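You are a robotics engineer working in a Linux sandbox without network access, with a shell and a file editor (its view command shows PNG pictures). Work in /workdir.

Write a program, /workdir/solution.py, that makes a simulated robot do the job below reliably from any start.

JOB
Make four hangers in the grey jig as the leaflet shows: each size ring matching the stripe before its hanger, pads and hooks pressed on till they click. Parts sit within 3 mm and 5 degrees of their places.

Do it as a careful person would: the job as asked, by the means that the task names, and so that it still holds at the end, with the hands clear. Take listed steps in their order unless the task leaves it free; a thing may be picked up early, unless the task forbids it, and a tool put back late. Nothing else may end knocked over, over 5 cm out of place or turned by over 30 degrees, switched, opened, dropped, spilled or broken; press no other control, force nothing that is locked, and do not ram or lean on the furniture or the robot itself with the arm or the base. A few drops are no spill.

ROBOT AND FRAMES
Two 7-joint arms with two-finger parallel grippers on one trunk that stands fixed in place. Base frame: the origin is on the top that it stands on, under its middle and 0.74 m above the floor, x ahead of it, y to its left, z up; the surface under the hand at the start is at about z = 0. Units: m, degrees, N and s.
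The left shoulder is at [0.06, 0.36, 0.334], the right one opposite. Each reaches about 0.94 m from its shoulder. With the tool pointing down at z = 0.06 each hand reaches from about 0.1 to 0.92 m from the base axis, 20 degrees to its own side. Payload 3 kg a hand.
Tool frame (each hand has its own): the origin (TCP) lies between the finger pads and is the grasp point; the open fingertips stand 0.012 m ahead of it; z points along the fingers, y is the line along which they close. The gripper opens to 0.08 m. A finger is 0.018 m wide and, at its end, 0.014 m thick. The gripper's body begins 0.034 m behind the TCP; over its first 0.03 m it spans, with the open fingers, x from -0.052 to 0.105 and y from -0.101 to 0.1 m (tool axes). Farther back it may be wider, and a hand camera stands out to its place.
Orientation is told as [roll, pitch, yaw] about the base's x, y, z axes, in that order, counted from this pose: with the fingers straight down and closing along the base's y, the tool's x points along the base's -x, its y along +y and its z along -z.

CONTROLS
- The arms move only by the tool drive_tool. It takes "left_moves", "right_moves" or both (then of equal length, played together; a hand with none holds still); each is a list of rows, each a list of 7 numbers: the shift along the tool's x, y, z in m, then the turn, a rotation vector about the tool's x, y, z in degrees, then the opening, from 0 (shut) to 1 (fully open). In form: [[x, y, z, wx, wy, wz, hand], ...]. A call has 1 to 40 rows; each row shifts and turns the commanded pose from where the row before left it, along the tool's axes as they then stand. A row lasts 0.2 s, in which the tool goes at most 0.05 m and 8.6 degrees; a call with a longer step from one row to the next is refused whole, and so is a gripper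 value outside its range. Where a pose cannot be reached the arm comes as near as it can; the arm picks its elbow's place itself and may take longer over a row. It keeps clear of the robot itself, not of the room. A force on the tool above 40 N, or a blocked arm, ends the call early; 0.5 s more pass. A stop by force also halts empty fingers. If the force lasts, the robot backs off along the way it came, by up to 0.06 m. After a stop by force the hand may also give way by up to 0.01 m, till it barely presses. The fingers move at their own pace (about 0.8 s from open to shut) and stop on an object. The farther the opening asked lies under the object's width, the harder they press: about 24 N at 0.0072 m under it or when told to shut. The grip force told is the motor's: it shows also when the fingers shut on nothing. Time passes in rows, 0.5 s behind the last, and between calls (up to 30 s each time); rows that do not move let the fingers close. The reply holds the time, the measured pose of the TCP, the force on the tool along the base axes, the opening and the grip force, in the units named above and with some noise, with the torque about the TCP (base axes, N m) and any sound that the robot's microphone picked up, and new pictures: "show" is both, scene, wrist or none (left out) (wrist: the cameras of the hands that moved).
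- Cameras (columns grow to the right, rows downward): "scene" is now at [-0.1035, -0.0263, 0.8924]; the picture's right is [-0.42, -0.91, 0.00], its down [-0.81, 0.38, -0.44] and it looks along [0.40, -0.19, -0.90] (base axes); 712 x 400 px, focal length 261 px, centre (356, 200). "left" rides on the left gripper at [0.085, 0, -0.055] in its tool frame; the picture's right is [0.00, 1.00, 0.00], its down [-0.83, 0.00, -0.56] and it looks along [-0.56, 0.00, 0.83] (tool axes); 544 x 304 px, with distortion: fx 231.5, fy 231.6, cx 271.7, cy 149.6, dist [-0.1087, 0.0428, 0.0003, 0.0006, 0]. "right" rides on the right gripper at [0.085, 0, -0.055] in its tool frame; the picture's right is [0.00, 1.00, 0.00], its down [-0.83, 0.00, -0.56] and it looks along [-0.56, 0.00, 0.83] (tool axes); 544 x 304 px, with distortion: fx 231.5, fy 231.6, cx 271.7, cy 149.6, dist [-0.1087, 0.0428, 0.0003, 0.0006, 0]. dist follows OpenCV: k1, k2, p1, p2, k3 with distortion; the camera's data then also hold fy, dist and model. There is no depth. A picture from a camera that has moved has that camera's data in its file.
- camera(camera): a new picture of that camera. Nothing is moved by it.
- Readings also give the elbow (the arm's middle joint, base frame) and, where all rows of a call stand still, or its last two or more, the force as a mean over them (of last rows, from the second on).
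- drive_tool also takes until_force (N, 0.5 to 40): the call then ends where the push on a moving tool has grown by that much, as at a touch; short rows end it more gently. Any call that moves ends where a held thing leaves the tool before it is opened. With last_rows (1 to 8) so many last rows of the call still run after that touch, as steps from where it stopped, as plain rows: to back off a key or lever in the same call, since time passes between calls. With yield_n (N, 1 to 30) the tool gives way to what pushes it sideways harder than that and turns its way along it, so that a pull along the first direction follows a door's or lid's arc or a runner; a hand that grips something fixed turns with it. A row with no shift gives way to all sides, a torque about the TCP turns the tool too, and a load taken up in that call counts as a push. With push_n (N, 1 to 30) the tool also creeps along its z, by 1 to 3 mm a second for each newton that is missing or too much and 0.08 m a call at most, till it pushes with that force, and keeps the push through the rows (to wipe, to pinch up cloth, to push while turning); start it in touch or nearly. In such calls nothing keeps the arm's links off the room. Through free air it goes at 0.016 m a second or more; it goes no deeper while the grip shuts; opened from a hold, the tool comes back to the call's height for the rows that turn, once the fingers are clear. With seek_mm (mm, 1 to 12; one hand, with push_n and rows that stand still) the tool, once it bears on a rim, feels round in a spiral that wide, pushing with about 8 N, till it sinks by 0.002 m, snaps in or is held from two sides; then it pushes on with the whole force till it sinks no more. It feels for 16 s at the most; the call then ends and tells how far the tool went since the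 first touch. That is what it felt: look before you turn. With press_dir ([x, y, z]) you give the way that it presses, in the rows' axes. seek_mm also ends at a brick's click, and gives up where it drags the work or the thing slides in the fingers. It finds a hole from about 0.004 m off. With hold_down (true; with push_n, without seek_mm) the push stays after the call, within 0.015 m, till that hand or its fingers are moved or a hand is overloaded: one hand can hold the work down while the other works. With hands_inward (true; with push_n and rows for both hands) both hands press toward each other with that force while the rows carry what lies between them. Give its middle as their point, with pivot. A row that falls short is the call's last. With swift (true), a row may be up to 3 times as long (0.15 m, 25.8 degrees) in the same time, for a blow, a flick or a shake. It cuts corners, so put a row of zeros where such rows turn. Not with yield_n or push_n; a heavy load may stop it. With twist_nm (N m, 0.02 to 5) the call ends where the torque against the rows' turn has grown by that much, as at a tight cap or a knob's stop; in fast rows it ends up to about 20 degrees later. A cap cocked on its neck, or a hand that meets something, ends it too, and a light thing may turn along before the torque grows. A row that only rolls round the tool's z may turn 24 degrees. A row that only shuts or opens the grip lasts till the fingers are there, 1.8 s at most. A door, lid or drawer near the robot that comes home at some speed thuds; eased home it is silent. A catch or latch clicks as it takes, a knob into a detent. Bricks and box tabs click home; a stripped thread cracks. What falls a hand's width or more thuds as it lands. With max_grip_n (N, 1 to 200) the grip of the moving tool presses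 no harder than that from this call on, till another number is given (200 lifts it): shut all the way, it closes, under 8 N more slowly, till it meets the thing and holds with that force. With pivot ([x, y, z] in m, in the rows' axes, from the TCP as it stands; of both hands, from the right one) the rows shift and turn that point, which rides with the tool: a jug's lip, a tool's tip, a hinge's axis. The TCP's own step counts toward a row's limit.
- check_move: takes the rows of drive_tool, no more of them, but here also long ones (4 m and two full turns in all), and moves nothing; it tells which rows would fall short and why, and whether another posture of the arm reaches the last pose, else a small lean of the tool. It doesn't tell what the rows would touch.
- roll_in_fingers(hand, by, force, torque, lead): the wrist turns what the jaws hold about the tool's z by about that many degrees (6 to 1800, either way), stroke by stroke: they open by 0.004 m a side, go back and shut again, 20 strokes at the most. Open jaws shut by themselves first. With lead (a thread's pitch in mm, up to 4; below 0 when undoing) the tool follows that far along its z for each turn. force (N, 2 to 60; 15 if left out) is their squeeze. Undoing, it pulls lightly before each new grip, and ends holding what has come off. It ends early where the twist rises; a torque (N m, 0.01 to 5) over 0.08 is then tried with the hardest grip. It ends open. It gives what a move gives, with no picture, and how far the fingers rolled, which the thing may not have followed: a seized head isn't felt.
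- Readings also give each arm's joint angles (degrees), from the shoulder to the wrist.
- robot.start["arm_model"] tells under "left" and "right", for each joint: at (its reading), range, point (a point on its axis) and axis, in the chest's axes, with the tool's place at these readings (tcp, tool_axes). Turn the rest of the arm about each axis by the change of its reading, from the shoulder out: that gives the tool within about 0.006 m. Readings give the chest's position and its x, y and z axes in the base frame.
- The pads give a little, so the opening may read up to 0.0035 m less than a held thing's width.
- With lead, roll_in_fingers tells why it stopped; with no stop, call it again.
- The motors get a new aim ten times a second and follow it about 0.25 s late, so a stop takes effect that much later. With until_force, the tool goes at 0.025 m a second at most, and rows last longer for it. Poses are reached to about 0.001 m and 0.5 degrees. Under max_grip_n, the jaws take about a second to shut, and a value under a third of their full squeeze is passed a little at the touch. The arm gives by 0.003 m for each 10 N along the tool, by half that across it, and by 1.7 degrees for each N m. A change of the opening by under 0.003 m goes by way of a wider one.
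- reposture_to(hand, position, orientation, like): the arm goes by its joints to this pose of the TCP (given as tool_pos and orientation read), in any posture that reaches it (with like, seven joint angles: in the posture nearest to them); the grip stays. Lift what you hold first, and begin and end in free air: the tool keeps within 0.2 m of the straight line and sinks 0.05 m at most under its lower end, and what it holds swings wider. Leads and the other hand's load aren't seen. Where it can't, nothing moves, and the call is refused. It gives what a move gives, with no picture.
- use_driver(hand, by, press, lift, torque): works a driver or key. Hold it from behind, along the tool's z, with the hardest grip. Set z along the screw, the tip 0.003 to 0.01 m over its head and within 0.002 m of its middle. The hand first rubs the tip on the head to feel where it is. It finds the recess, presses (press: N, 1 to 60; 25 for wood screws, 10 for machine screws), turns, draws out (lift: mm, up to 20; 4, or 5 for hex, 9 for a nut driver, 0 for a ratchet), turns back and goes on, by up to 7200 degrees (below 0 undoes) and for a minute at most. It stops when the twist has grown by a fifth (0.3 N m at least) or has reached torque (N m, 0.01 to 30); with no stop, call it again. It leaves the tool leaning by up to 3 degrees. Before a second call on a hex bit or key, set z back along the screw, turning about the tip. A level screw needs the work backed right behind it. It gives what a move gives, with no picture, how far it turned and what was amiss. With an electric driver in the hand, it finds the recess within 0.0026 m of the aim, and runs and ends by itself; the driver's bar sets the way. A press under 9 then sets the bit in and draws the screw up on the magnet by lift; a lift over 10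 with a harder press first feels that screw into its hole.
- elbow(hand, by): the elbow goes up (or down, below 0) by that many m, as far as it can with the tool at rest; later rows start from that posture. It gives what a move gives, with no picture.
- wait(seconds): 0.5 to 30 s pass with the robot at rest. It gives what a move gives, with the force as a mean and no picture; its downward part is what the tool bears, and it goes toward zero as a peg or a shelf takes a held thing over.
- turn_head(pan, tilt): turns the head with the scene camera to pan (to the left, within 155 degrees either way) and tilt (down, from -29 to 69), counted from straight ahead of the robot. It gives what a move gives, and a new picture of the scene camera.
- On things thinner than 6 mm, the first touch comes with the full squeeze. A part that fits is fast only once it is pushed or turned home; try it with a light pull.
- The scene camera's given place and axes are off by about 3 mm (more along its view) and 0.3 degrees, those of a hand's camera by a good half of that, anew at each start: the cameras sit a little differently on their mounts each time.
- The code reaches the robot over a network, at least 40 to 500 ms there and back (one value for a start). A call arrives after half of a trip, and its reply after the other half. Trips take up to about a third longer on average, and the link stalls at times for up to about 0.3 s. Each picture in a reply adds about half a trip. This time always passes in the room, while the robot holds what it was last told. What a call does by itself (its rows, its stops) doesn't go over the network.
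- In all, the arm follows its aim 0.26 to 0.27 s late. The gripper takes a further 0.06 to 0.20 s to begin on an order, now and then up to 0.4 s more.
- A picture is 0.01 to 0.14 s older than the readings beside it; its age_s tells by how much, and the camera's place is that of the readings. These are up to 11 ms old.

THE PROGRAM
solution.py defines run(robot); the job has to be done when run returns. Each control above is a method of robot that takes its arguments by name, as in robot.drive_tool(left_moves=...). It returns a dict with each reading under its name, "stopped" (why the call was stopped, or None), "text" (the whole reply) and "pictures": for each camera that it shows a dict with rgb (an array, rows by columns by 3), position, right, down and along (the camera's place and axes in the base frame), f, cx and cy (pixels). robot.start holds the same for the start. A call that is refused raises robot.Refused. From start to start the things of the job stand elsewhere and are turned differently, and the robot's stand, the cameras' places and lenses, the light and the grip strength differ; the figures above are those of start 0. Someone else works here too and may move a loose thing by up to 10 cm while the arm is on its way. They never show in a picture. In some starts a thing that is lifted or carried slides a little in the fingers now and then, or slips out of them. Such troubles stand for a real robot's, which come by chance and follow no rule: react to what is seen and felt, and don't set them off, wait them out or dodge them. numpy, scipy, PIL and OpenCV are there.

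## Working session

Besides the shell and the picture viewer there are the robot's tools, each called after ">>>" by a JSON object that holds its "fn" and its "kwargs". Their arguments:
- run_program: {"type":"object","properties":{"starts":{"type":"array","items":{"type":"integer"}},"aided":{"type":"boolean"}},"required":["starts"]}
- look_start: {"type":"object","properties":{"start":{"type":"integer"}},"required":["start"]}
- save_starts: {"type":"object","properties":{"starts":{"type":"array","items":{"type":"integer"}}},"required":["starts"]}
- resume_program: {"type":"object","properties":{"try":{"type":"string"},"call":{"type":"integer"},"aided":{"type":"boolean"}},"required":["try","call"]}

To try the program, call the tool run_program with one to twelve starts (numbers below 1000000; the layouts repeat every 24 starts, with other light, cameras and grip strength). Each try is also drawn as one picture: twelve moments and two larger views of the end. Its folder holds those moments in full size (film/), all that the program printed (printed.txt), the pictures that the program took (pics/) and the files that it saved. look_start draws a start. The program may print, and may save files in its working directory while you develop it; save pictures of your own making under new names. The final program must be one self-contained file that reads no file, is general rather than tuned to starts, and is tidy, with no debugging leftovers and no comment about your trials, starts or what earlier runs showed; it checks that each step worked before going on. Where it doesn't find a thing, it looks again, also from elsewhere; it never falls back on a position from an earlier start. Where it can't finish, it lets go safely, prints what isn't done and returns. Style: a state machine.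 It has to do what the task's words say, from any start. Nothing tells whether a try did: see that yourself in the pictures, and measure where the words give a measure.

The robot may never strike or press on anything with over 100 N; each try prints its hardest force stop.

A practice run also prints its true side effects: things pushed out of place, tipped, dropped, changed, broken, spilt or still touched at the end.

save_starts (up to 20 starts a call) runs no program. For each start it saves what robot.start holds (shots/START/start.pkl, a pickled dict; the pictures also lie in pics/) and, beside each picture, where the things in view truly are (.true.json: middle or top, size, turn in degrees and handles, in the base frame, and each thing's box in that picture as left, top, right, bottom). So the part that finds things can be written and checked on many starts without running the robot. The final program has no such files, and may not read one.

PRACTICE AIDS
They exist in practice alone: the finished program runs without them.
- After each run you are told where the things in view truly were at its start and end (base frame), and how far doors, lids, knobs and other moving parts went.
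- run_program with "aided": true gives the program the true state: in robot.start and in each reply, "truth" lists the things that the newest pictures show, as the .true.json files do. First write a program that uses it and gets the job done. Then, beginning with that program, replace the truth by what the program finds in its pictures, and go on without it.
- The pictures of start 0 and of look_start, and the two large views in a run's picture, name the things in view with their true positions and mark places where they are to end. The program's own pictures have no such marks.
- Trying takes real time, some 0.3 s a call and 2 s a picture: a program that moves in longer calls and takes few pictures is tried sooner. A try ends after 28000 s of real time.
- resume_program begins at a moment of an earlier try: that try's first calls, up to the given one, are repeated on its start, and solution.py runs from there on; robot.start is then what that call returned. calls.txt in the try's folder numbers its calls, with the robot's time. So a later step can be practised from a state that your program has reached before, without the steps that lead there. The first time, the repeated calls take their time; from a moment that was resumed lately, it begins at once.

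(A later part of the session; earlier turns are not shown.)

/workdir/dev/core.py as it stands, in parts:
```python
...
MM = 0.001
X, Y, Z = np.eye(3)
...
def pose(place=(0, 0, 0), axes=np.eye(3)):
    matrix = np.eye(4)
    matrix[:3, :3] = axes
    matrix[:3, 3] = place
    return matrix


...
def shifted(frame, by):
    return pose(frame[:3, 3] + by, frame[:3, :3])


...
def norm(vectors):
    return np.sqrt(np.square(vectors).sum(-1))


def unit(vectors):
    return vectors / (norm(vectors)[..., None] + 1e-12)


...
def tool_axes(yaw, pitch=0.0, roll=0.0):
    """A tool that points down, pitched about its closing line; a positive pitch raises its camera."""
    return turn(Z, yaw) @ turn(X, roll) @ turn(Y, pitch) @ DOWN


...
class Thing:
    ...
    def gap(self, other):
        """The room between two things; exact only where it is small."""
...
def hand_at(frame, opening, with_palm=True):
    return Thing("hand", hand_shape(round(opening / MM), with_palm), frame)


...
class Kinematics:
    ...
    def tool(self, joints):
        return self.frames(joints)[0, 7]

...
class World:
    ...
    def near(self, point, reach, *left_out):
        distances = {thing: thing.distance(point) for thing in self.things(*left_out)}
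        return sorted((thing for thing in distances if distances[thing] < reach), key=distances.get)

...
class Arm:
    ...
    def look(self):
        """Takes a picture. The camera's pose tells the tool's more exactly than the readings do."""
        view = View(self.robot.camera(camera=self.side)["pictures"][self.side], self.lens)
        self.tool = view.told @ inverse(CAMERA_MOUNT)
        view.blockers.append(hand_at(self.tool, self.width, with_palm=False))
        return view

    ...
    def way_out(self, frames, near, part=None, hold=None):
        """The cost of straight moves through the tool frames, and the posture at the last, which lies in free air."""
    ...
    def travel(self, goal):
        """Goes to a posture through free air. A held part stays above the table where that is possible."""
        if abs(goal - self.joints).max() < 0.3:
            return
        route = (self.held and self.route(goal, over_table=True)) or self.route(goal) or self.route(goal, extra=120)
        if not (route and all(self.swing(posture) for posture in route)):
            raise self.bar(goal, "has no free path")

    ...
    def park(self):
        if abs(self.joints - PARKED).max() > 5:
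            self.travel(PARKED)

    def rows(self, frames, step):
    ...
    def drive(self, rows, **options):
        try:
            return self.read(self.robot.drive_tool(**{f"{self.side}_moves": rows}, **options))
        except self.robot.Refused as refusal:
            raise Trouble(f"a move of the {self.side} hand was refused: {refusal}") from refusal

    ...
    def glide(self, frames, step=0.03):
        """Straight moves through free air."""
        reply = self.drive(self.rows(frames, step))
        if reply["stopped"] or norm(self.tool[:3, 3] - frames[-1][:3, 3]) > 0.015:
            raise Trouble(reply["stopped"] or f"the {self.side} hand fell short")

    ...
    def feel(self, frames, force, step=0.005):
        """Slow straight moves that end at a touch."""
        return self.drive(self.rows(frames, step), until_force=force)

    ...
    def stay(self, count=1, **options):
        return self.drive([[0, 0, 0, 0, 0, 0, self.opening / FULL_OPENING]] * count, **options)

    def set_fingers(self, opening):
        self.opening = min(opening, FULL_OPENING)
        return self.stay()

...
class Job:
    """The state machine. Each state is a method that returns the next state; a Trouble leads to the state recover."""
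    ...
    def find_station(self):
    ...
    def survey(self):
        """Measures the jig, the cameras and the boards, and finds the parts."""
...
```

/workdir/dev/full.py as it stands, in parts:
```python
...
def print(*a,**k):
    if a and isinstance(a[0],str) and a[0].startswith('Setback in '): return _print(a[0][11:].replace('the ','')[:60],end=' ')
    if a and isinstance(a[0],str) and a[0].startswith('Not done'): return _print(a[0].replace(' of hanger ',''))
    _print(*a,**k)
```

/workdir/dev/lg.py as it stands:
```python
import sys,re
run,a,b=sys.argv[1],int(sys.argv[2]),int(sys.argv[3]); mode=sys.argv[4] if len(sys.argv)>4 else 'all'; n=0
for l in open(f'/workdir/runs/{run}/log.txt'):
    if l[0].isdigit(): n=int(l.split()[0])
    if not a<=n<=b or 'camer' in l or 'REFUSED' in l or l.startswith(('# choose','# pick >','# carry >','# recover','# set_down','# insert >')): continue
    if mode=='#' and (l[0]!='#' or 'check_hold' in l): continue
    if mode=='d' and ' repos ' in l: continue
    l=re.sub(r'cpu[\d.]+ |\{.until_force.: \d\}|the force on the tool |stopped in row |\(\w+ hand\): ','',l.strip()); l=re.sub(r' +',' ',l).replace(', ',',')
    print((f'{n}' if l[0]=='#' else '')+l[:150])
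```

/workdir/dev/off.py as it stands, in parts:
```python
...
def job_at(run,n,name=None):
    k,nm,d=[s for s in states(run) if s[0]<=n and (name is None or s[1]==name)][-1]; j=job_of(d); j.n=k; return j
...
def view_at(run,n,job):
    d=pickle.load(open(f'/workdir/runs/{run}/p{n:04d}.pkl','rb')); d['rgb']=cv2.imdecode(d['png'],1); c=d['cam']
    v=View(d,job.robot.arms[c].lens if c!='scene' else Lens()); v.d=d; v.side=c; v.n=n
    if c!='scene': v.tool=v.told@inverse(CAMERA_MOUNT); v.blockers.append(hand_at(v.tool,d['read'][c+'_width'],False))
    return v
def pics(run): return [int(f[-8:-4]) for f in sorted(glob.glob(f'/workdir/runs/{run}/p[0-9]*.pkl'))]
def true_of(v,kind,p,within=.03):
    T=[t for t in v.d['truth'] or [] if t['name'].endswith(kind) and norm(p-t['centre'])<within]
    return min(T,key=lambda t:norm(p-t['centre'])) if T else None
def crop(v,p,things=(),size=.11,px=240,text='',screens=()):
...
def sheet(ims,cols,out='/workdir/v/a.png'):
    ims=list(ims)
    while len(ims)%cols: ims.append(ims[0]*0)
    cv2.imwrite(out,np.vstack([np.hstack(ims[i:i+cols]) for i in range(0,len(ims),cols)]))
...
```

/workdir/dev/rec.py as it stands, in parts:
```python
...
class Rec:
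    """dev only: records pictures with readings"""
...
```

```bash
cd /workdir/dev && export OMP_NUM_THREADS=1 OPENBLAS_NUM_THREADS=1 && grep "^24[34] repos" ../runs/022_start5/log.txt | cut -c60-140; grep "^249 " ../runs/022_start5/log.txt | cut -c130-330; python lg.py 022_start10 190 196 d; python lg.py 022_start10 196 236 '#' | cut -c1-130;  python lg.py 022_start10 330 332 '#' | cut -c1-130; python lg.py 022_start10 490 650 '#' | grep -v "plan >"| cut -c1-130; python - <<'E'
from off import *
run='022_start10'; P=pics(run); ims=[]
for n in(234,332,500,508,536,595,600,615):
    k=max(p for p in P if p<=n); j=job_at(run,n); v=view_at(run,k,j); ims.append(crop(v,j.part.middle,[j.part],size=.09,px=200,text=str(k)))
run='022_start6'; P=pics(run)
for n in(799,1035):
  for k in [p for p in P if p<=n][-4:-2]:
    j=job_at(run,n-1,'inspect'); v=view_at(run,k,j); ims.append(crop(v,j.part.middle,[j.part],size=.13,px=200,text=str(k))); print(j.part.middle,j.part.tilt,j.part.certainty,true_of(v,'hook',j.part.middle,.05))
sheet(ims,6)
E
```

```text
44.7] [-0.8, -0.1, -0.3] 0.0275   [-8, -20, -9, 166, -55, 34, -18]
7.2] [0.6, -0.1, 0.7] 0.0275   [-34, 6, -18, 159, -136, -20, 50]
ch, approached as far as the arm can': "row 4 (row 4: the arm would meet the robot's body; short by 0.005 m and 0.0 degrees)"} 
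190 drive l 365.4 [0.1924,-0.2965,0.0486] [0.1,-31.3,-139.8] [-1.0,0.2,-0.5] 0.0585
192 drive l 368.2 [0.1808,-0.3078,0.0178] [0.0,-30.8,-140.0] [-0.1,-0.6,-0.3] 0.0585
193 drive l 370.2 [0.1809,-0.3077,0.0178] [0.0,-30.8,-140.0] [-0.8,0.6,-0.4] 0.0398
194 drive l 372.8 [0.1941,-0.2955,0.1019] [0.1,-30.8,-139.9] [-0.7,0.4,0.1] 0.0003 5 the held thing left the tool; the commanded pose is now the measu
194# TROUBLE carry 5 the held thing left the tool; the commanded pose is now the measured one pad[ 0.175 -0.312 0.008] yaw-40 tilt0 c0.62 TRUE d[0. 0. 0.
202# inspect > plan pad[ 0.375 -0.5 0.016] yaw-145 tilt0 c0.60 TRUE d[ 0.7 -0.2 0.5] yaw35 tilt0
202# plan > pick pad[ 0.375 -0.5 0.016] yaw-145 tilt0 c0.60 right w21 open37 roughFalse lean[0,0] -> pad of hanger 1 [ 0.419 -0.16
223# release > choose pad[ 0.419 -0.16 0.038] yaw-90 tilt0 c0.60 TRUE d[-0.1 0.1 0.5] yaw90 tilt0
228# inspect > plan pad[ 0.464 -0.485 0.008] yaw155 tilt0 c0.53 TRUE d[0.5 0.1 0.5] yaw-24 tilt0
228# plan > pick pad[ 0.464 -0.485 0.008] yaw155 tilt0 c0.53 right w21 open37 roughFalse lean[35,35] -> pad of hanger 1 [0.419 0.0
234# TROUBLE pick the pad is not where it was pad[ 0.464 -0.485 0.008] yaw155 tilt0 c0.53 TRUE d[0.5 0.1 0.5] yaw-24 tilt0
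332# inspect > plan pad[ 0.237 -0.334 0.016] yaw149 tilt180 c0.59 TRUE d[-0.2 -0.4 0.5] yaw149 tilt180
332# plan > pick pad[ 0.237 -0.334 0.016] yaw149 tilt180 c0.59 left w40 open56 roughFalse lean[24,50] -> STAGE [0.314 0.184 0.024]
495# inspect > plan pad[ 0.1 -0.469 0.008] yaw-14 tilt0 c0.39 TRUE d[137.3 135.4 8.5] yaw149 tilt180
500# TROUBLE pick the pad is not where it was pad[ 0.1 -0.469 0.008] yaw-14 tilt0 c0.39 TRUE d[137.3 135.4 8.5] yaw149 tilt180
508# inspect > plan pad[ 0.237 -0.334 0.016] yaw-31 tilt180 c0.62 TRUE d[-0.3 0.1 0.5] yaw149 tilt180
518# TROUBLE carry the right arm has no free path pad[ 0.237 -0.331 0.094] yaw-31 tilt180 c0.62 TRUE d[0.9 0.5 1. ] yaw149 tilt179
519# TROUBLE carry the right arm has no free path pad[ 0.235 -0.335 0.094] yaw-31 tilt179 c0.62 TRUE d[2.7 3.5 1.1] yaw149 tilt179
530# release > choose pad[ 0.14 -0.591 0.01 ] yaw-45 tilt90 c0.62 TRUE d[-2.9 -2.8 0.7] yaw135 tilt90
536# inspect > plan pad[ 0.136 -0.594 0.01 ] yaw135 tilt90 c0.58 TRUE d[0.9 0.5 0.7] yaw135 tilt90
558# release > choose pad[ 0.141 -0.589 0.008] yaw-180 tilt0 c0.58 TRUE d[ 0.2 -1.7 0.5] yaw180 tilt0
562# inspect > plan pad[ 0.141 -0.591 0.008] yaw180 tilt0 c0.53 TRUE d[ 0.4 -0.3 0.5] yaw180 tilt0
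583# release > choose pad[ 0.307 -0.16 0.038] yaw90 tilt0 c0.53 TRUE d[-0.1 0.2 0.5] yaw90 tilt0
595# inspect > plan pad[ 0.1 -0.469 0.008] yaw-14 tilt0 c0.40 TRUE d[207.3 309.2 30.5] yaw90 tilt0
600# TROUBLE pick the pad is not where it was pad[ 0.1 -0.469 0.008] yaw-14 tilt0 c0.40 TRUE d[207.3 309.2 30.5] yaw90 tilt0
610# inspect > plan pad[ 0.1 -0.469 0.008] yaw-15 tilt0 c0.43 TRUE d[207.4 309.5 30.5] yaw90 tilt0
615# TROUBLE pick the pad is not where it was pad[ 0.1 -0.469 0.008] yaw-15 tilt0 c0.43 TRUE d[207.4 309.5 30.5] yaw90 tilt0
625# inspect > plan pad[ 0.1 -0.469 0.008] yaw-15 tilt0 c0.41 TRUE d[207.4 309.5 30.5] yaw90 tilt0
643# release > choose pad[ 0.14 -0.59 0.009] yaw-0 tilt0 c0.41 TRUE d[167.1 430.4 30.5] yaw90 tilt0
647# inspect > plan pad[ 0.128 -0.575 0.009] yaw130 tilt0 c0.54 TRUE d[179.5 415.4 30.5] yaw90 tilt0
[ 0.464 -0.401  0.033] 43.915941139877376 0.3357228472586915 None
[ 0.464 -0.401  0.033] 43.915941139877376 0.3357228472586915 None
[ 0.466 -0.405  0.031] 51.28586149727468 0.3018326949428005 None
[ 0.466 -0.405  0.031] 51.28586149727468 0.3018326949428005 None
```

View /workdir/v/a.png

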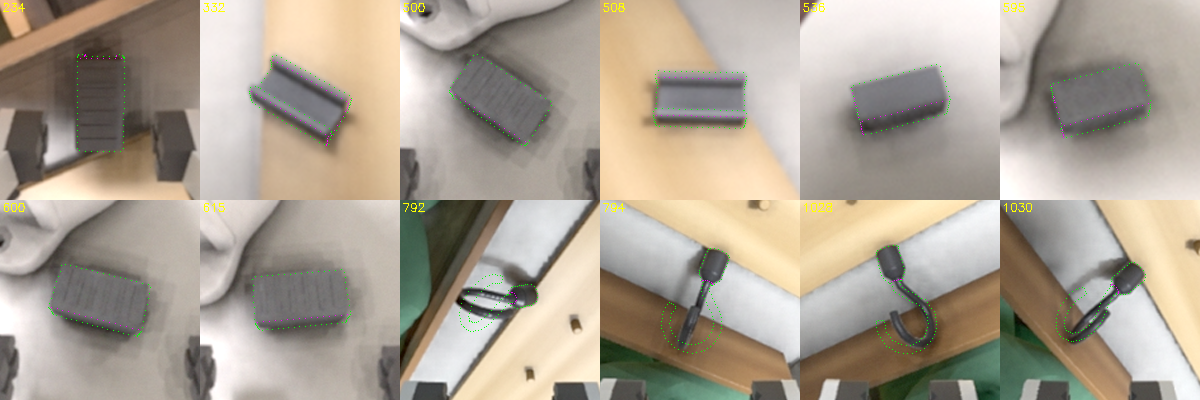

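```bash
cd /workdir/dev && cat > e10.py <<'E'
def run(robot):
    np.set_printoptions(precision=1,suppress=True,linewidth=200)
    robot=Rec(robot); job=Job(robot); job.find_station(); job.survey(); w=job.world
    def goto(P,pitch,ahead,z,op,skip=()):
        best=(np.inf,)
        for a in job.arms:
            for yaw in range(0,360,15):
                R=tool_axes(yaw,pitch); f=unit(R[:,2]*(1,1,0)) if pitch else X; T=pose(P*(1,1,0)-ahead*MM*f+z*MM*Z,R)
                if min(hand_at(shifted(T,-k*f),op).gap(t) for t in w.near(P,.25,w.table,*skip)+w.keep_outs for k in(0,.03))<.004: continue
                c,q=a.way_out([T,shifted(T,.1*Z)],a.joints)
                if c<best[0]: best=(c,a,q,T,f)
        if len(best)<2: print('no way',pitch); return
        c,a,q,T,f=best; a.other.park(); a.travel(q); a.set_fingers(op); a.feel([shifted(T,.004*Z)],3); a.look(); a.feel([T],2,.001); return a,T,f
    def true(a,P):
        a.look(); t=min((t for t in robot.truth if t['name'].endswith('ring')),key=lambda t:norm(P-t['centre']),default=None); return (np.array(t['centre']),t['tilt']) if t else (P+1,0)
    ring=min((p for p in w.parts if p.kind=='ring'),key=lambda p:norm(p.middle-(.144,.146,0))); spot=np.array((.33,.36,0))
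    if int(robot.start['pictures']['scene']['rgb'].sum())%2>=0:
      for pitch in(0,25,45,52,60,68,-25,-33,-40,-50):
        low=-hand_at(pose(axes=tool_axes(0,pitch)),.03).bottom/MM; r=goto(spot,pitch,0,low+3,.03)
        if not r: continue
        a,T,f=r; a.feel([shifted(T,-.012*Z)],1.5,.0003); F=robot.wait(seconds=1)[a.side+'_wrist_force'][2]; a.look()
        print('touch',pitch,a.side[0],round(hand_at(a.tool,.03).bottom/MM,1),round(hand_at(a.tool,.03,False).bottom/MM,1),F,end=' | '); a.glide([shifted(T,.1*Z)])
    P=ring.middle; r=goto(P,0,0,15,.04,[ring]); a,T,f=r; a.set_fingers(0); a.glide([shifted(T,.1*Z)]); T=pose(spot+.015*Z,T[:3,:3]); a.glide([shifted(T,.15*Z)]); a.feel([T],2); a.set_fingers(.04); a.glide([shifted(T,.1*Z)]); w.parts.remove(ring); P=true(a,spot)[0]
    for pitch,ahead,z in((52,7,22.3),(52,4,22.3),(57,7,20.5),(-31,12,17.5),(-31,14,17.5),(52,7,20)):
        r=goto(P,pitch,ahead,z,.038)
        if not r: continue
        a,T,f=r; a.look(); act=((P-a.tool[:3,3])@f/MM,a.tool[2,3]/MM); a.opening=0; a.stay(max_grip_n=6); w0=a.width; a.glide([shifted(T,.02*Z)],.005); w1=a.width
        if w1>.005: a.feel([T],2,.002)
        a.opening=.038; a.stay(max_grip_n=200); a.glide([shifted(T,.1*Z)]); Q,t=true(a,P); print('\ngrip',pitch,np.array(act),w0,w1,(Q-P)@f/MM,t,end=''); P=Q
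    for off,push in((4,2),(7,2),(9,1)):
        r=goto(P,55,4.7+off,14.3+12+3,0)
        if not r: continue
        a,T,f=r; a.feel([shifted(T,-.006*Z)],1.2,.0003); z=a.tool[2,3]; a.drive(a.rows([shifted(a.tool,-.02*f)],.002),push_n=push,press_dir=(-Z@T[:3,:3]).tolist())
        a.glide([shifted(a.tool,.1*Z)]); Q,t=true(a,P); print('\ndrag',off,z,(Q-P)@f/MM,norm(Q-P)/MM,t,end=''); P=Q
E
cd .. && cat dev/core.py dev/rec.py dev/e10.py > solution.py; grep -n "RACK" src/h_station.py; cd dev; python lg.py 022_start19 262 277 d | grep -v check;  python lg.py 022_start19 757 777 d | grep -v "check "
```

```text
89:    for kind, shape, side in (("rack", RACK, 1), ("board", BOARD, -1)):
262 drive r {'push_n': 15} 517.5 [0.3629,-0.2674,0.0471] [-0.2,-1.6,90.2] [-3.5,0.1,15.0] 0.0203
263 drive r {'push_n': 24} 519.9 [0.363,-0.2674,0.047] [-0.2,-1.4,90.2] [-4.1,-0.5,23.2] 0.0203
264 drive r 521.9 [0.3641,-0.2666,0.0683] [0.2,-2.1,90.3] [0.6,1.3,-0.1] 0.0203
266 drive r 523.3 [0.3637,-0.2627,0.0647] [0.2,-2.0,89.8] [-0.6,0.3,-0.9] 0.0203
267 drive r 526.6 [0.363,-0.2647,0.0472] [-0.3,-1.9,89.8] [0.0,-1.2,-0.6] 0.0203 12 changed by as much as was asked; the commanded pose now
268 drive r {'push_n': 15} 529.1 [0.3633,-0.2649,0.0464] [-0.5,-1.5,89.8] [-1.7,-0.3,14.5] 0.0203
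269 drive r {'push_n': 24} 531.6 [0.3634,-0.2647,0.0461] [-0.6,-1.2,89.8] [-4.3,-0.8,25.4] 0.0203
270 drive r 533.6 [0.363,-0.2647,0.0686] [0.4,-2.8,90.2] [-0.7,-1.2,-0.4] 0.0203
272 drive r 535.2 [0.3626,-0.2686,0.0651] [0.1,-2.2,90.2] [-0.7,0.4,0.5] 0.0203
273 drive r 538.4 [0.3642,-0.2693,0.0467] [-0.2,-1.5,89.7] [-2.1,0.0,1.9] 0.0203 12 changed by as much as was asked; the commanded pose now
274 drive r {'push_n': 15} 540.9 [0.3642,-0.2688,0.0462] [-0.3,-1.3,89.8] [-3.0,-0.1,13.7] 0.0203
275 drive r {'push_n': 24} 543.3 [0.3642,-0.2686,0.0463] [-0.4,-1.0,89.9] [-4.3,-0.2,24.4] 0.0203
276 drive r 545.3 [0.3643,-0.2689,0.0688] [0.0,-2.4,89.9] [0.3,0.1,0.1] 0.0203
277# TROUBLE insert the pad of hanger 2 did not go home pad[ 0.365 -0.263 0.062] yaw-90 tilt0 c0.66 TRUE d[ 0.4 -3.6 3.4] yaw-90 tilt1
759 drive r 1599.0 [0.3639,-0.1602,0.1822] [-0.1,0.1,89.8] [-0.4,0.4,0.8] 0.0053
760# check_hold > None hook[ 0.364 -0.162 0.155] yaw-90 tilt0 c0.76 TRUE d[ 55. 2.9 -34.5] yaw-90 tilt0
761 drive r 1601.1 [0.3631,-0.1589,0.1633] [0.2,-0.5,89.8] [-0.2,-0.4,0.3] 0.0053
762 drive r 1603.0 [0.3638,-0.1599,0.1593] [-0.1,0.1,90.3] [-0.5,-0.4,1.2] 0.0053 5 changed by as much as was asked; the commanded pose now l
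763 drive r {'seek_mm': 4,'push_n': 10} 1611.1 [0.366,-0.1632,0.1474] [-0.6,0.4,90.1] [0.4,-0.1,0.8] 0.0053 3 it sank and bears again,or is held from 
764 drive r {'push_n': 15} 1613.5 [0.367,-0.1629,0.147] [-0.9,0.4,90.1] [0.2,-0.4,15.3] 0.0053
765 drive r {'push_n': 24} 1615.9 [0.3676,-0.1622,0.1465] [-1.1,0.3,90.1] [0.4,0.6,23.0] 0.0053
766 drive r 1617.9 [0.3603,-0.1601,0.164] [0.5,0.2,90.1] [-0.1,-0.2,-0.3] 0.0053
767# check_hold > None hook[ 0.36 -0.162 0.137] yaw-90 tilt1 c0.76 TRUE d[ 58.7 3. -15.8] yaw-90 tilt0
768 drive r 1619.4 [0.3637,-0.1556,0.1645] [0.4,-0.3,90.1] [0.6,-1.2,0.1] 0.0053
769 drive r 1621.3 [0.3639,-0.1568,0.1592] [-0.1,-0.2,90.1] [0.6,0.3,1.3] 0.0053 6 changed by as much as was asked; the commanded pose now l
770 drive r {'seek_mm': 4,'push_n': 10} 1638.7 [0.3652,-0.1562,0.1592] [-0.6,0.0,91.1] [0.0,-1.7,8.7] 0.0052 {'the right tool went since the first tou
771 drive r 1640.2 [0.3608,-0.1564,0.1698] [0.1,-0.3,89.0] [-0.6,0.4,0.4] 0.0052
772# check_hold > None hook[ 0.361 -0.158 0.143] yaw-91 tilt0 c0.76 TRUE d[ 57.9 -0.7 -21.9] yaw-90 tilt0
773 drive r 1641.9 [0.3636,-0.1612,0.1647] [0.1,-0.3,89.9] [-0.7,1.0,0.4] 0.0052
774 drive r 1643.6 [0.3635,-0.1611,0.1595] [0.1,-0.3,89.8] [-0.9,0.0,1.5] 0.0052 5 changed by as much as was asked; the commanded pose now l
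775 drive r {'seek_mm': 4,'push_n': 10} 1661.0 [0.3644,-0.1601,0.1595] [-0.1,0.2,90.6] [0.6,-1.7,6.8] 0.0053 {'the right tool went since the first tou
776 drive r 1662.5 [0.3628,-0.1622,0.1701] [0.2,-0.3,89.4] [-0.9,0.8,-0.1] 0.0053
777# check_hold > None hook[ 0.363 -0.164 0.143] yaw-91 tilt0 c0.76 TRUE d[ 56.2 4.6 -22.1] yaw-90 tilt0
777# TROUBLE insert the hook of hanger 2 did not go home hook[ 0.363 -0.164 0.143] yaw-91 tilt0 c0.76 TRUE d[ 56.2 4.6 -22.1] yaw-90 tilt0
```

>>> {"fn": "run_program", "kwargs": {"starts": [3], "aided": true}}

```text
start 3: the program crashed; ended at 117 s after 53 calls; force stops 0; side effects: none; picture: runs/023_start3/film.png
truly, at the start (base frame, m): white hanger body middle [0.302, 0.145, 0.051], turned -90.0 degrees; yellow size ring middle [0.468, 0.157, 0.014], turned -86.0 degrees; white hanger body middle [0.346, 0.145, 0.051], turned -90.0 degrees; red size ring middle [0.194, 0.067, 0.006], turned -67.0 degrees; white hanger body middle [0.39, 0.145, 0.051], turned -90.0 degrees; green size ring middle [0.182, -0.123, 0.006], turned 152.0 degrees; white hanger body middle [0.434, 0.145, 0.051], turned -90.0 degrees; blue size ring middle [0.144, 0.146, 0.006], turned -22.0 degrees; grey shoulder pad middle [0.303, -0.534, 0.017], turned -179.0 degrees; grey shoulder pad middle [0.143, -0.21, 0.009], turned 139.0 degrees; black swivel hook middle [0.277, -0.645, 0.006], turned 160.0 degrees; grey shoulder pad middle [0.332, -0.374, 0.017], turned 63.0 degrees; black swivel hook middle [0.484, -0.575, 0.035], turned 89.0 degrees; grey shoulder pad middle [0.447, -0.439, 0.015], turned 130.0 degrees; black swivel hook middle [0.33, -0.487, 0.043], turned 92.0 degrees; black swivel hook middle [0.434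, -0.569, 0.043], turned 44.0 degrees
truly, at the end (base frame, m): white hanger body middle [0.302, 0.145, 0.051], turned -90.0 degrees; white hanger body middle [0.346, 0.145, 0.051], turned -90.0 degrees; red size ring middle [0.194, 0.067, 0.006], turned -67.0 degrees; white hanger body middle [0.39, 0.145, 0.051], turned -90.0 degrees; green size ring middle [0.182, -0.123, 0.006], turned 152.0 degrees; white hanger body middle [0.434, 0.145, 0.051], turned -90.0 degrees; blue size ring middle [0.144, 0.146, 0.006], turned -22.0 degrees; grey shoulder pad middle [0.303, -0.534, 0.017], turned -179.0 degrees; grey shoulder pad middle [0.143, -0.21, 0.009], turned 139.0 degrees; black swivel hook middle [0.277, -0.645, 0.006], turned 160.0 degrees; grey shoulder pad middle [0.332, -0.374, 0.017], turned 63.0 degrees; grey shoulder pad middle [0.137, -0.585, 0.009], turned -158.0 degrees; black swivel hook middle [0.484, -0.575, 0.035], turned 89.0 degrees; grey shoulder pad middle [0.447, -0.439, 0.015], turned 130.0 degrees; grey shoulder pad middle [0.165, -0.49, 0.009], turned 4.0 degrees; black swivel hook middle [0.33, -0.487, 0.043], turned 92.0 degrees
Traceback (most recent call last):
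  File "solution.py", line 1941, in run
    low=-hand_at(pose(axes=tool_axes(0,pitch)),.03).bottom/MM; r=goto(spot,pitch,0,low+3,.03)
                                                                 ~~~~^^^^^^^^^^^^^^^^^^^^^^^^
  File "solution.py", line 1935, in goto
    c,a,q,T,f=best; a.other.park(); a.travel(q); a.set_fingers(op); a.feel([shifted(T,.004*Z)],3); a.look(); a.feel([T],2,.001); return a,T,f
                                    ~~~~~~~~^^^
  File "solution.py", line 1223, in travel
    raise self.bar(goal, "has no free path")
<run_path>.Trouble: the left arm has no free path
```

```bash
cd /workdir && wc -l src/*.py dev/*.py | tail -80 && cat build.sh mk.sh && cat src/a_head.py src/b_geom.py src/c_shapes.py
```

```text
    98 src/e_view.py
    90 src/f_world.py
    96 src/g_fit.py
   102 src/h_station.py
   263 src/i_parts.py
   239 src/m_arm.py
   263 src/n_plan.py
   299 src/z_job.py
    25 dev/a1.py
    11 dev/a10.py
    16 dev/a2.py
    11 dev/a3.py
    23 dev/a4.py
    20 dev/a5.py
    17 dev/a6.py
    10 dev/a7.py
     9 dev/a8.py
    12 dev/a9.py
    12 dev/b1.py
    11 dev/b2.py
     4 dev/b3.py
    15 dev/b4.py
    13 dev/c1.py
    20 dev/c2.py
    11 dev/c3.py
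    15 dev/c4.py
    18 dev/c5.py
    22 dev/c6.py
    19 dev/c7.py
    10 dev/c8.py
    46 dev/collect.py
  1890 dev/core.py
    42 dev/data.py
    28 dev/e1.py
    34 dev/e10.py
    34 dev/e2.py
    15 dev/e3.py
    28 dev/e4.py
    39 dev/e5.py
    20 dev/e6.py
    21 dev/e7.py
    19 dev/e8.py
    22 dev/e9.py
     9 dev/ed.py
  1985 dev/full.py
    16 dev/ins.py
    11 dev/k1.py
    16 dev/k2.py
    14 dev/k3.py
     9 dev/k4.py
     9 dev/k5.py
     9 dev/lg.py
    40 dev/lib0.py
    60 dev/lib1.py
    66 dev/m.py
    63 dev/main.py
    20 dev/mock.py
    39 dev/off.py
    32 dev/rec.py
    18 dev/t1.py
    39 dev/t10.py
    14 dev/t11.py
    28 dev/t12.py
    30 dev/t13.py
    17 dev/t14.py
    10 dev/t15.py
    15 dev/t16.py
    41 dev/t17.py
    12 dev/t18.py
     8 dev/t19.py
     5 dev/t2.py
     8 dev/t3.py
    22 dev/t4.py
    15 dev/t5.py
     9 dev/t6.py
    30 dev/t7.py
    16 dev/t8.py
    11 dev/t9.py
     5 dev/v1.py
  7203 total
#!/bin/bash
# build.sh -> dev/core.py (library)
cd /workdir; cat src/[a-z]_*.py > dev/core.py
#!/bin/bash
cd /workdir; ./build.sh; cat dev/core.py dev/rec.py dev/main.py > solution.py; cp solution.py dev/full.py; python -c "import solution"
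"""Makes four child's hangers in the jig: bodies, then shoulder pads, size rings and hooks.

Parts are found by fitting their shapes to the hand cameras' pictures. Grasps, postures and paths are planned
against a model of the station. A state machine (class Job, at the end) carries out and checks each step.
"""
import copy
import heapq
import itertools
from contextlib import suppress
from dataclasses import dataclass, field, replace
from functools import cached_property, lru_cache

import cv2
import numpy as np
from scipy.optimize import least_squares
from scipy.spatial import ConvexHull
from scipy.spatial.transform import Rotation

# ---------------------------------------------------------------------------------------------------- geometry

MM = 0.001
X, Y, Z = np.eye(3)
DOWN = np.diag([-1.0, 1.0, -1.0])


def pose(place=(0, 0, 0), axes=np.eye(3)):
    matrix = np.eye(4)
    matrix[:3, :3] = axes
    matrix[:3, 3] = place
    return matrix


def inverse(frame):
    return pose(-frame[:3, :3].T @ frame[:3, 3], frame[:3, :3].T)


def shifted(frame, by):
    return pose(frame[:3, 3] + by, frame[:3, :3])


def to_world(frame, points):
    return np.asarray(points) @ frame[:3, :3].T + frame[:3, 3]


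def to_local(frame, points):
    return (np.asarray(points) - frame[:3, 3]) @ frame[:3, :3]


def norm(vectors):
    return np.sqrt(np.square(vectors).sum(-1))


def unit(vectors):
    return vectors / (norm(vectors)[..., None] + 1e-12)


def spin(vector):
    """The rotation matrix of a rotation vector in radians."""
    return cv2.Rodrigues(np.asarray(vector, float))[0]


def turn(axis, degrees):
    return spin(axis * np.radians(degrees))


def spin_of(axes):
    return Rotation.from_matrix(axes[:3, :3]).as_rotvec()


def angle_between(a, b):
    return float(np.degrees(np.arccos(np.clip(unit(a) @ unit(b), -1, 1))))


def heading(vector):
    return np.degrees(np.arctan2(vector[1], vector[0]))


def tool_axes(yaw, pitch=0.0, roll=0.0):
    """A tool that points down, pitched about its closing line; a positive pitch raises its camera."""
    return turn(Z, yaw) @ turn(X, roll) @ turn(Y, pitch) @ DOWN


def box(xs, ys, zs):
    return np.array(list(itertools.product(xs, ys, zs))) * MM


def slab(outline, half_width):
    """An outline in x and z, drawn out along y."""
    return np.array([(x, y, z) for x, z in outline for y in (-half_width, half_width)]) * MM


def lathe(profile, sides=20):
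    angles = np.linspace(0, 2 * np.pi, sides, endpoint=False)
    return np.array([(r * np.cos(a), r * np.sin(a), z) for r, z in profile for a in angles]) * MM


def wire(path, radius, sides=8):
    """The mitred pieces of a round wire along a path in x and z."""
    points = np.array([(x, 0, z) for x, z in path], float)
    along = unit(np.diff(points, axis=0))
    across = np.cross(Y, unit(np.vstack([along[:1], along[:-1] + along[1:], along[-1:]])))
    circle = lathe([(radius, 0)], sides)
    joints = [point * MM + circle[:, :2] @ (side, Y) for point, side in zip(points, across)]
    return [np.vstack(ends) for ends in zip(joints, joints[1:])]


class Shape:
    """A union of convex pieces, with points along their edges for fitting and for clearance checks."""

    def __init__(self, pieces, spacing):
        self.pieces = pieces
        hulls = [ConvexHull(piece) for piece in pieces]
        planes = [np.unique(hull.equations.round(7), axis=0) for hull in hulls]
        self.planes = np.vstack(planes)
        self.first_plane = np.cumsum([0] + [len(p) for p in planes[:-1]])
        samples = np.array([sample for hull in hulls for sample in self._edge_samples(hull, spacing * MM)])
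        self.edge, stretch, self.face_a, self.face_b = self._without_seams(samples).transpose(1, 0, 2)
        self.tangent, self.length = unit(stretch), norm(stretch)
        self.corners = np.vstack(pieces)
        points = np.vstack([self.corners, samples[:, 0]])
        points = points[self.distance(points) > -0.5 * MM]
        self.points = points[np.unique(np.round(points / (0.5 * spacing * MM)), axis=0, return_index=True)[1]]
        self.middle = (self.corners.min(0) + self.corners.max(0)) / 2
        self.half = self.corners.max(0) - self.middle
        self.radius = norm(self.corners - self.middle).max()

    @staticmethod
    def _edge_samples(hull, spacing):
        normals = hull.equations[:, :3]
        for i, neighbours in enumerate(hull.neighbors):
            for corner, j in enumerate(neighbours):
                if j > i and normals[i] @ normals[j] < 0.9999:
                    start, end = hull.points[np.delete(hull.simplices[i], corner)]
                    count = max(1, round(norm(end - start) / spacing))
                    for part in (np.arange(count) + 0.5) / count:
                        yield start + part * (end - start), (end - start) / count, normals[i], normals[j]

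    def _without_seams(self, samples):
        """Keeps edges between two open faces. Where two pieces meet at an angle, their open faces make one edge."""
        place, _, face_a, face_b = samples.transpose(1, 0, 2)
        open_a, open_b = (self.distance(place - 0.5 * MM * unit(np.cross(np.cross(face, other), face)) + 0.1 * MM * face) > 0
                          for face, other in ((face_a, face_b), (face_b, face_a)))
        halves = samples[open_a != open_b]
        halves[:, 2] = np.where(open_a[:, None], face_a, face_b)[open_a != open_b]
        i, j = np.nonzero(np.triu(norm(halves[:, None, 0] - halves[:, 0]) < 1e-6, 1))
        joined = np.concatenate([halves[i, :3], halves[j, 2:3]], axis=1)
        return np.vstack([samples[open_a & open_b], joined[norm(joined[:, 2] - joined[:, 3]) > 0.01]])

    def distance(self, points):
        """A lower bound of the distance of points in the shape's own frame; negative inside."""
        heights = points @ self.planes[:, :3].T + self.planes[:, 3]
        return np.maximum.reduceat(heights, self.first_plane, axis=-1).min(-1)

    def entry(self, eye, points):
        """How far along each line from the eye to a point it enters the shape (1 is at the point), and by which plane."""
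        height = self.planes[:, :3] @ eye + self.planes[:, 3]
        slope = (points - eye) @ self.planes[:, :3].T + 1e-12
        crossing = -height / slope
        entering = np.where(slope < 0, crossing, -np.inf)
        enter = np.maximum.reduceat(entering, self.first_plane, axis=1)
        leave = np.minimum.reduceat(np.where(slope > 0, crossing, np.inf), self.first_plane, axis=1)
        first = np.where((enter < leave) & (leave > 0), enter, np.inf).min(1)
        return first, (entering == first[:, None]).argmax(1)


@dataclass(eq=False)
class Thing:
    """A shape at a pose. The margin is the room that the robot leaves round it."""
    kind: str
    shape: Shape
    frame: np.ndarray
    margin: float = 0.002
    colour: str = ""
    certainty: float = 0.0
    fitted: bool = False

    @property
    def name(self):
        return self.kind, self.colour

    @property
    def middle(self):
        return to_world(self.frame, self.shape.middle)

    @property
    def top(self):
        return np.r_[self.middle[:2], to_world(self.frame, self.shape.corners)[:, 2].max()]

    @property
    def bottom(self):
        return to_world(self.frame, self.shape.corners)[:, 2].min()

    @property
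    def tilt(self):
        return angle_between(self.frame[:3, 2], Z)

    def distance(self, points):
        return self.shape.distance(to_local(self.frame, points))

    def hides(self, eye, points):
        return self.shape.entry(to_local(self.frame, eye), to_local(self.frame, points))[0] < 1

    def gap(self, other):
        """The room between two things; exact only where it is small."""
        least = max(0.02, other.margin + 0.01)
        apart = max(other.distance(self.middle) - self.shape.radius, self.distance(other.middle) - other.shape.radius)
        if apart > least:
            return apart
        for a, b in ((self, other), (other, self)):
            points = to_world(inverse(b.frame) @ a.frame, a.shape.points)
            near = points[norm(points - b.shape.middle) < b.shape.radius + max(least, 0)]
            if len(near):
                least = min(least, b.shape.distance(near).min())
        return least

    def overlaps(self, other):
        """Whether the two share so much room that they cannot both be there."""
        return (norm(self.middle - other.middle) < self.shape.radius + other.shape.radius
                and max(np.mean(b.distance(to_world(a.frame, a.shape.points[::3])) < MM)
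                        for a, b in ((self, other), (other, self))) > 0.2)


# ------------------------------------------------------------------------- the kit, the station and the hand (mm)

def mirrored(outlines):
    return [[(side * x, z) for x, z in outline] for outline in outlines for side in (-1, 1)]


BODY_OUTLINES = [[(0, 34), (30, 30), (30, 56), (14, 62), (0, 62)],
                 [(30, 30), (60, 15), (60, 42.4), (40, 52.2), (30, 56)],
                 [(60, 15), (78.5, 8), (78.5, 33), (60, 42.4)],
                 [(78.5, 8), (100, 0), (121.5, 0), (121.5, 28), (78.5, 28)],
                 [(121.5, 0), (128, 0), (130, 4), (130, 20), (126, 30), (122, 32), (121.5, 28)]]
HOOK_WIRE = [(0, 21), (0, 27.2), (14.2, 40.8), (16.9, 48.5), (15.8, 56.1), (11.3, 62.8), (4.8, 66.5), (-2.7, 67),
             (-9.5, 64.3), (-14.7, 58.8), (-17, 51.4), (-16, 44.3)]
PAD_TOP = np.vstack([box((-20, 20), (-10.3, 10.3), (10,)), box((-20, 20), (-10, 10), (17,))])
RIB_PITCH = 6
RING_RIM = lathe([(11, 0), (11, 12), (4.6, 0), (4.6, 12)], 24).reshape(4, 24, 3)

SHAPES = {
    "body": Shape([slab(outline, 6) for outline in mirrored(BODY_OUTLINES)]
                  + [lathe([(4, 61), (4, 85), (3.4, 86)], 12)], 4),
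    "pad": Shape([PAD_TOP] + [box((-20, 20), (7.3 * side, 10.3 * side), (0, 10)) for side in (-1, 1)], 2.5),
    "ring": Shape([RING_RIM[:, np.arange(k, k + 3) % 24].reshape(-1, 3) for k in range(0, 24, 2)], 2.5),
    "hook": Shape([lathe([(7.8, 0), (7.8, 17), (4, 22)], 16)] + wire(HOOK_WIRE, 2.7), 2.5),
}
PART_BALLS = {
    "body": np.array([(x, 0, 50 - 0.33 * abs(x), 24) for x in range(-120, 121, 24)] + [(0, 0, 74, 14)]) * MM,
    "pad": np.array([(-10, 0, 9, 17), (10, 0, 9, 17)]) * MM,
    "ring": np.array([(0, 0, 6, 13)]) * MM,
    "hook": np.array([(0, 0, 12, 15), (0, 0, 50, 22)]) * MM,
}

# Places on a body. A hook in its place lies in the body's plane, its tip to the left as on the leaflet.
PAD_SEATS = [pose((x, 0, 0.018)) for x in (-0.1, 0.1)]
RING_SEAT = pose((0, 0, 0.062))
HOOK_SEAT = pose((0, 0, 0.074))
ACROSS = turn(Z, -90)

# The jig's frame lies on the table under its middle; x runs from each stripe to its slot.
SLOT_X = (np.arange(4) - 1.5) * 0.056
STRIPE_X = SLOT_X - 0.016
STRIPE_Z = 0.0124
STRIPES = Shape([box((-7, 7), (-50, 50), (-0.1, 0)) + (x, 0, STRIPE_Z) for x in STRIPE_X], 5)
JIG_SLOTS = [pose((x, 0, 0.012), ACROSS) for x in SLOT_X]
JIG_BLOCKS = [(-104, -90.5), (-77.5, -34.5), (-21.5, 21.5), (34.5, 77.5), (90.5, 104)]
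JIG = Shape([box((-108, 108), (-140, 140), (0, 12))]
            + [box(xs, (95 * side, 131 * side), (12, 22)) for xs in JIG_BLOCKS for side in (-1, 1)]
            + [box((-104, 104), (131 * side, 139 * side), (12, 22)) for side in (-1, 1)], 8)

BOARD_TOP = 0.008
RACK_SLOTS = [pose((x, 0, BOARD_TOP), ACROSS) for x in (-0.043, 0.001, 0.045, 0.089)]
RACK = Shape([box((-125, 125), (-140, 140), (0, 8))]
             + [box((-63, 109), (95 * side, 138 * side), (8, 16)) for side in (-1, 1)], 8)
BOARD = Shape([box((-110, 110), (-140, 140), (0, 8))]
              + [lathe([(3.8, 8), (3.8, 20)], 8) + (0.068, y, 0) for y in (-0.102, -0.034, 0.034, 0.102)], 8)

# The table top and the room round it, in the jig's frame.
TABLE_SPAN = np.array([(-0.385, -0.6), (0.16, 0.6)])
TABLE = Shape([box((-900, 900), (-1300, 1300), (-200, 0))], 500)
CLUTTER = Shape([box((-385, 165), (-600, 600), (0, 90))], 500)
LEAFLET = Shape([slab([(158, 0), (307, 262), (370, 262), (370, 0)], 235)], 10)
BOXES = Shape([box((160, 365), (237 * side, 602 * side), (0, 60)) for side in (-1, 1)], 8)
CLOTHES = Shape([slab([(172, 60), (221, 125), (360, 125), (360, 60)], 172) + (0, 0.42 * side, 0)
                 for side in (-1, 1)], 12)
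WALLS = Shape([box((360, 600), (-1300, 1300), (0, 1500)), box((-900, 600), (-1300, -1150), (0, 1500))], 500)
SHELF = Shape([slab([(115, 715), (370, 585), (370, 1300), (115, 1300)], 1300)], 500)
RAIL = Shape([box((30, 125), (615, 1300), (0, 850))], 500)

# The robot's fixed parts: the head's post, and an arm's column. Round its arms it insists on extra room.
POST = Shape([lathe([(52, 0), (52, 48), (40, 72)], 12), box((-110, 82), (-26, 26), (68, 116))]
             + wire([(-20, 100), (-150, 950)], 32), 8)
COLUMN = Shape([np.vstack([lathe([(74, 0), (74, 25), (60, 140)], 12), box((-155, -30), (-90, 90), (0, 25))]),
                lathe([(58, 140), (58, 333)], 12)], 10)
KEEP_OUT = Shape([lathe([(106, 45), (106, 333)], 32)], 40)
SELF_ROOM = 0.024

FINGERTIP = box((-9, 9), (0,), (12,))
PALM = [np.vstack([box((-15, 15), (-98, 98), (-34,)), box((-22, 22), (-104, 104), (-48, -125))]),
        box((-31, 31), (-50, 50), (-105, -50)),
        box((-53, -31), (-20, 20), (-84, -48)),
        slab([(75, -64), (95, -51), (109, -71), (89, -85)], 14),
        slab([(30, -100), (30, -89), (82, -70), (85, -80)], 8),
        lathe([(46, -180), (46, -105)], 10)]


@lru_cache(maxsize=None)
def hand_shape(opening_mm, with_palm=True):
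    half = opening_mm / 2
    fingers = []
    for side in (-1, 1):
        fingers.append(box((-9, 9), (side * half, side * (half + 14)), (-6, 12)))
        fingers.append(np.vstack([box((-9, 9), (side * (half + 8), side * (half + 14)), (-6,)),
                                  box((-11, 11), (side * (half + 8), side * (half + 27)), (-22, -34))]))
    return Shape(fingers + (PALM if with_palm else []), 6)


def hand_at(frame, opening, with_palm=True):
    return Thing("hand", hand_shape(round(opening / MM), with_palm), frame)


# The hand camera's place and axes (right, down, along) in the tool's frame.
CAMERA_MOUNT = pose((0.0851, 0, -0.0556), np.column_stack([Y, turn(Y, -34.2) @ -X, turn(Y, -34.2) @ Z]))
```

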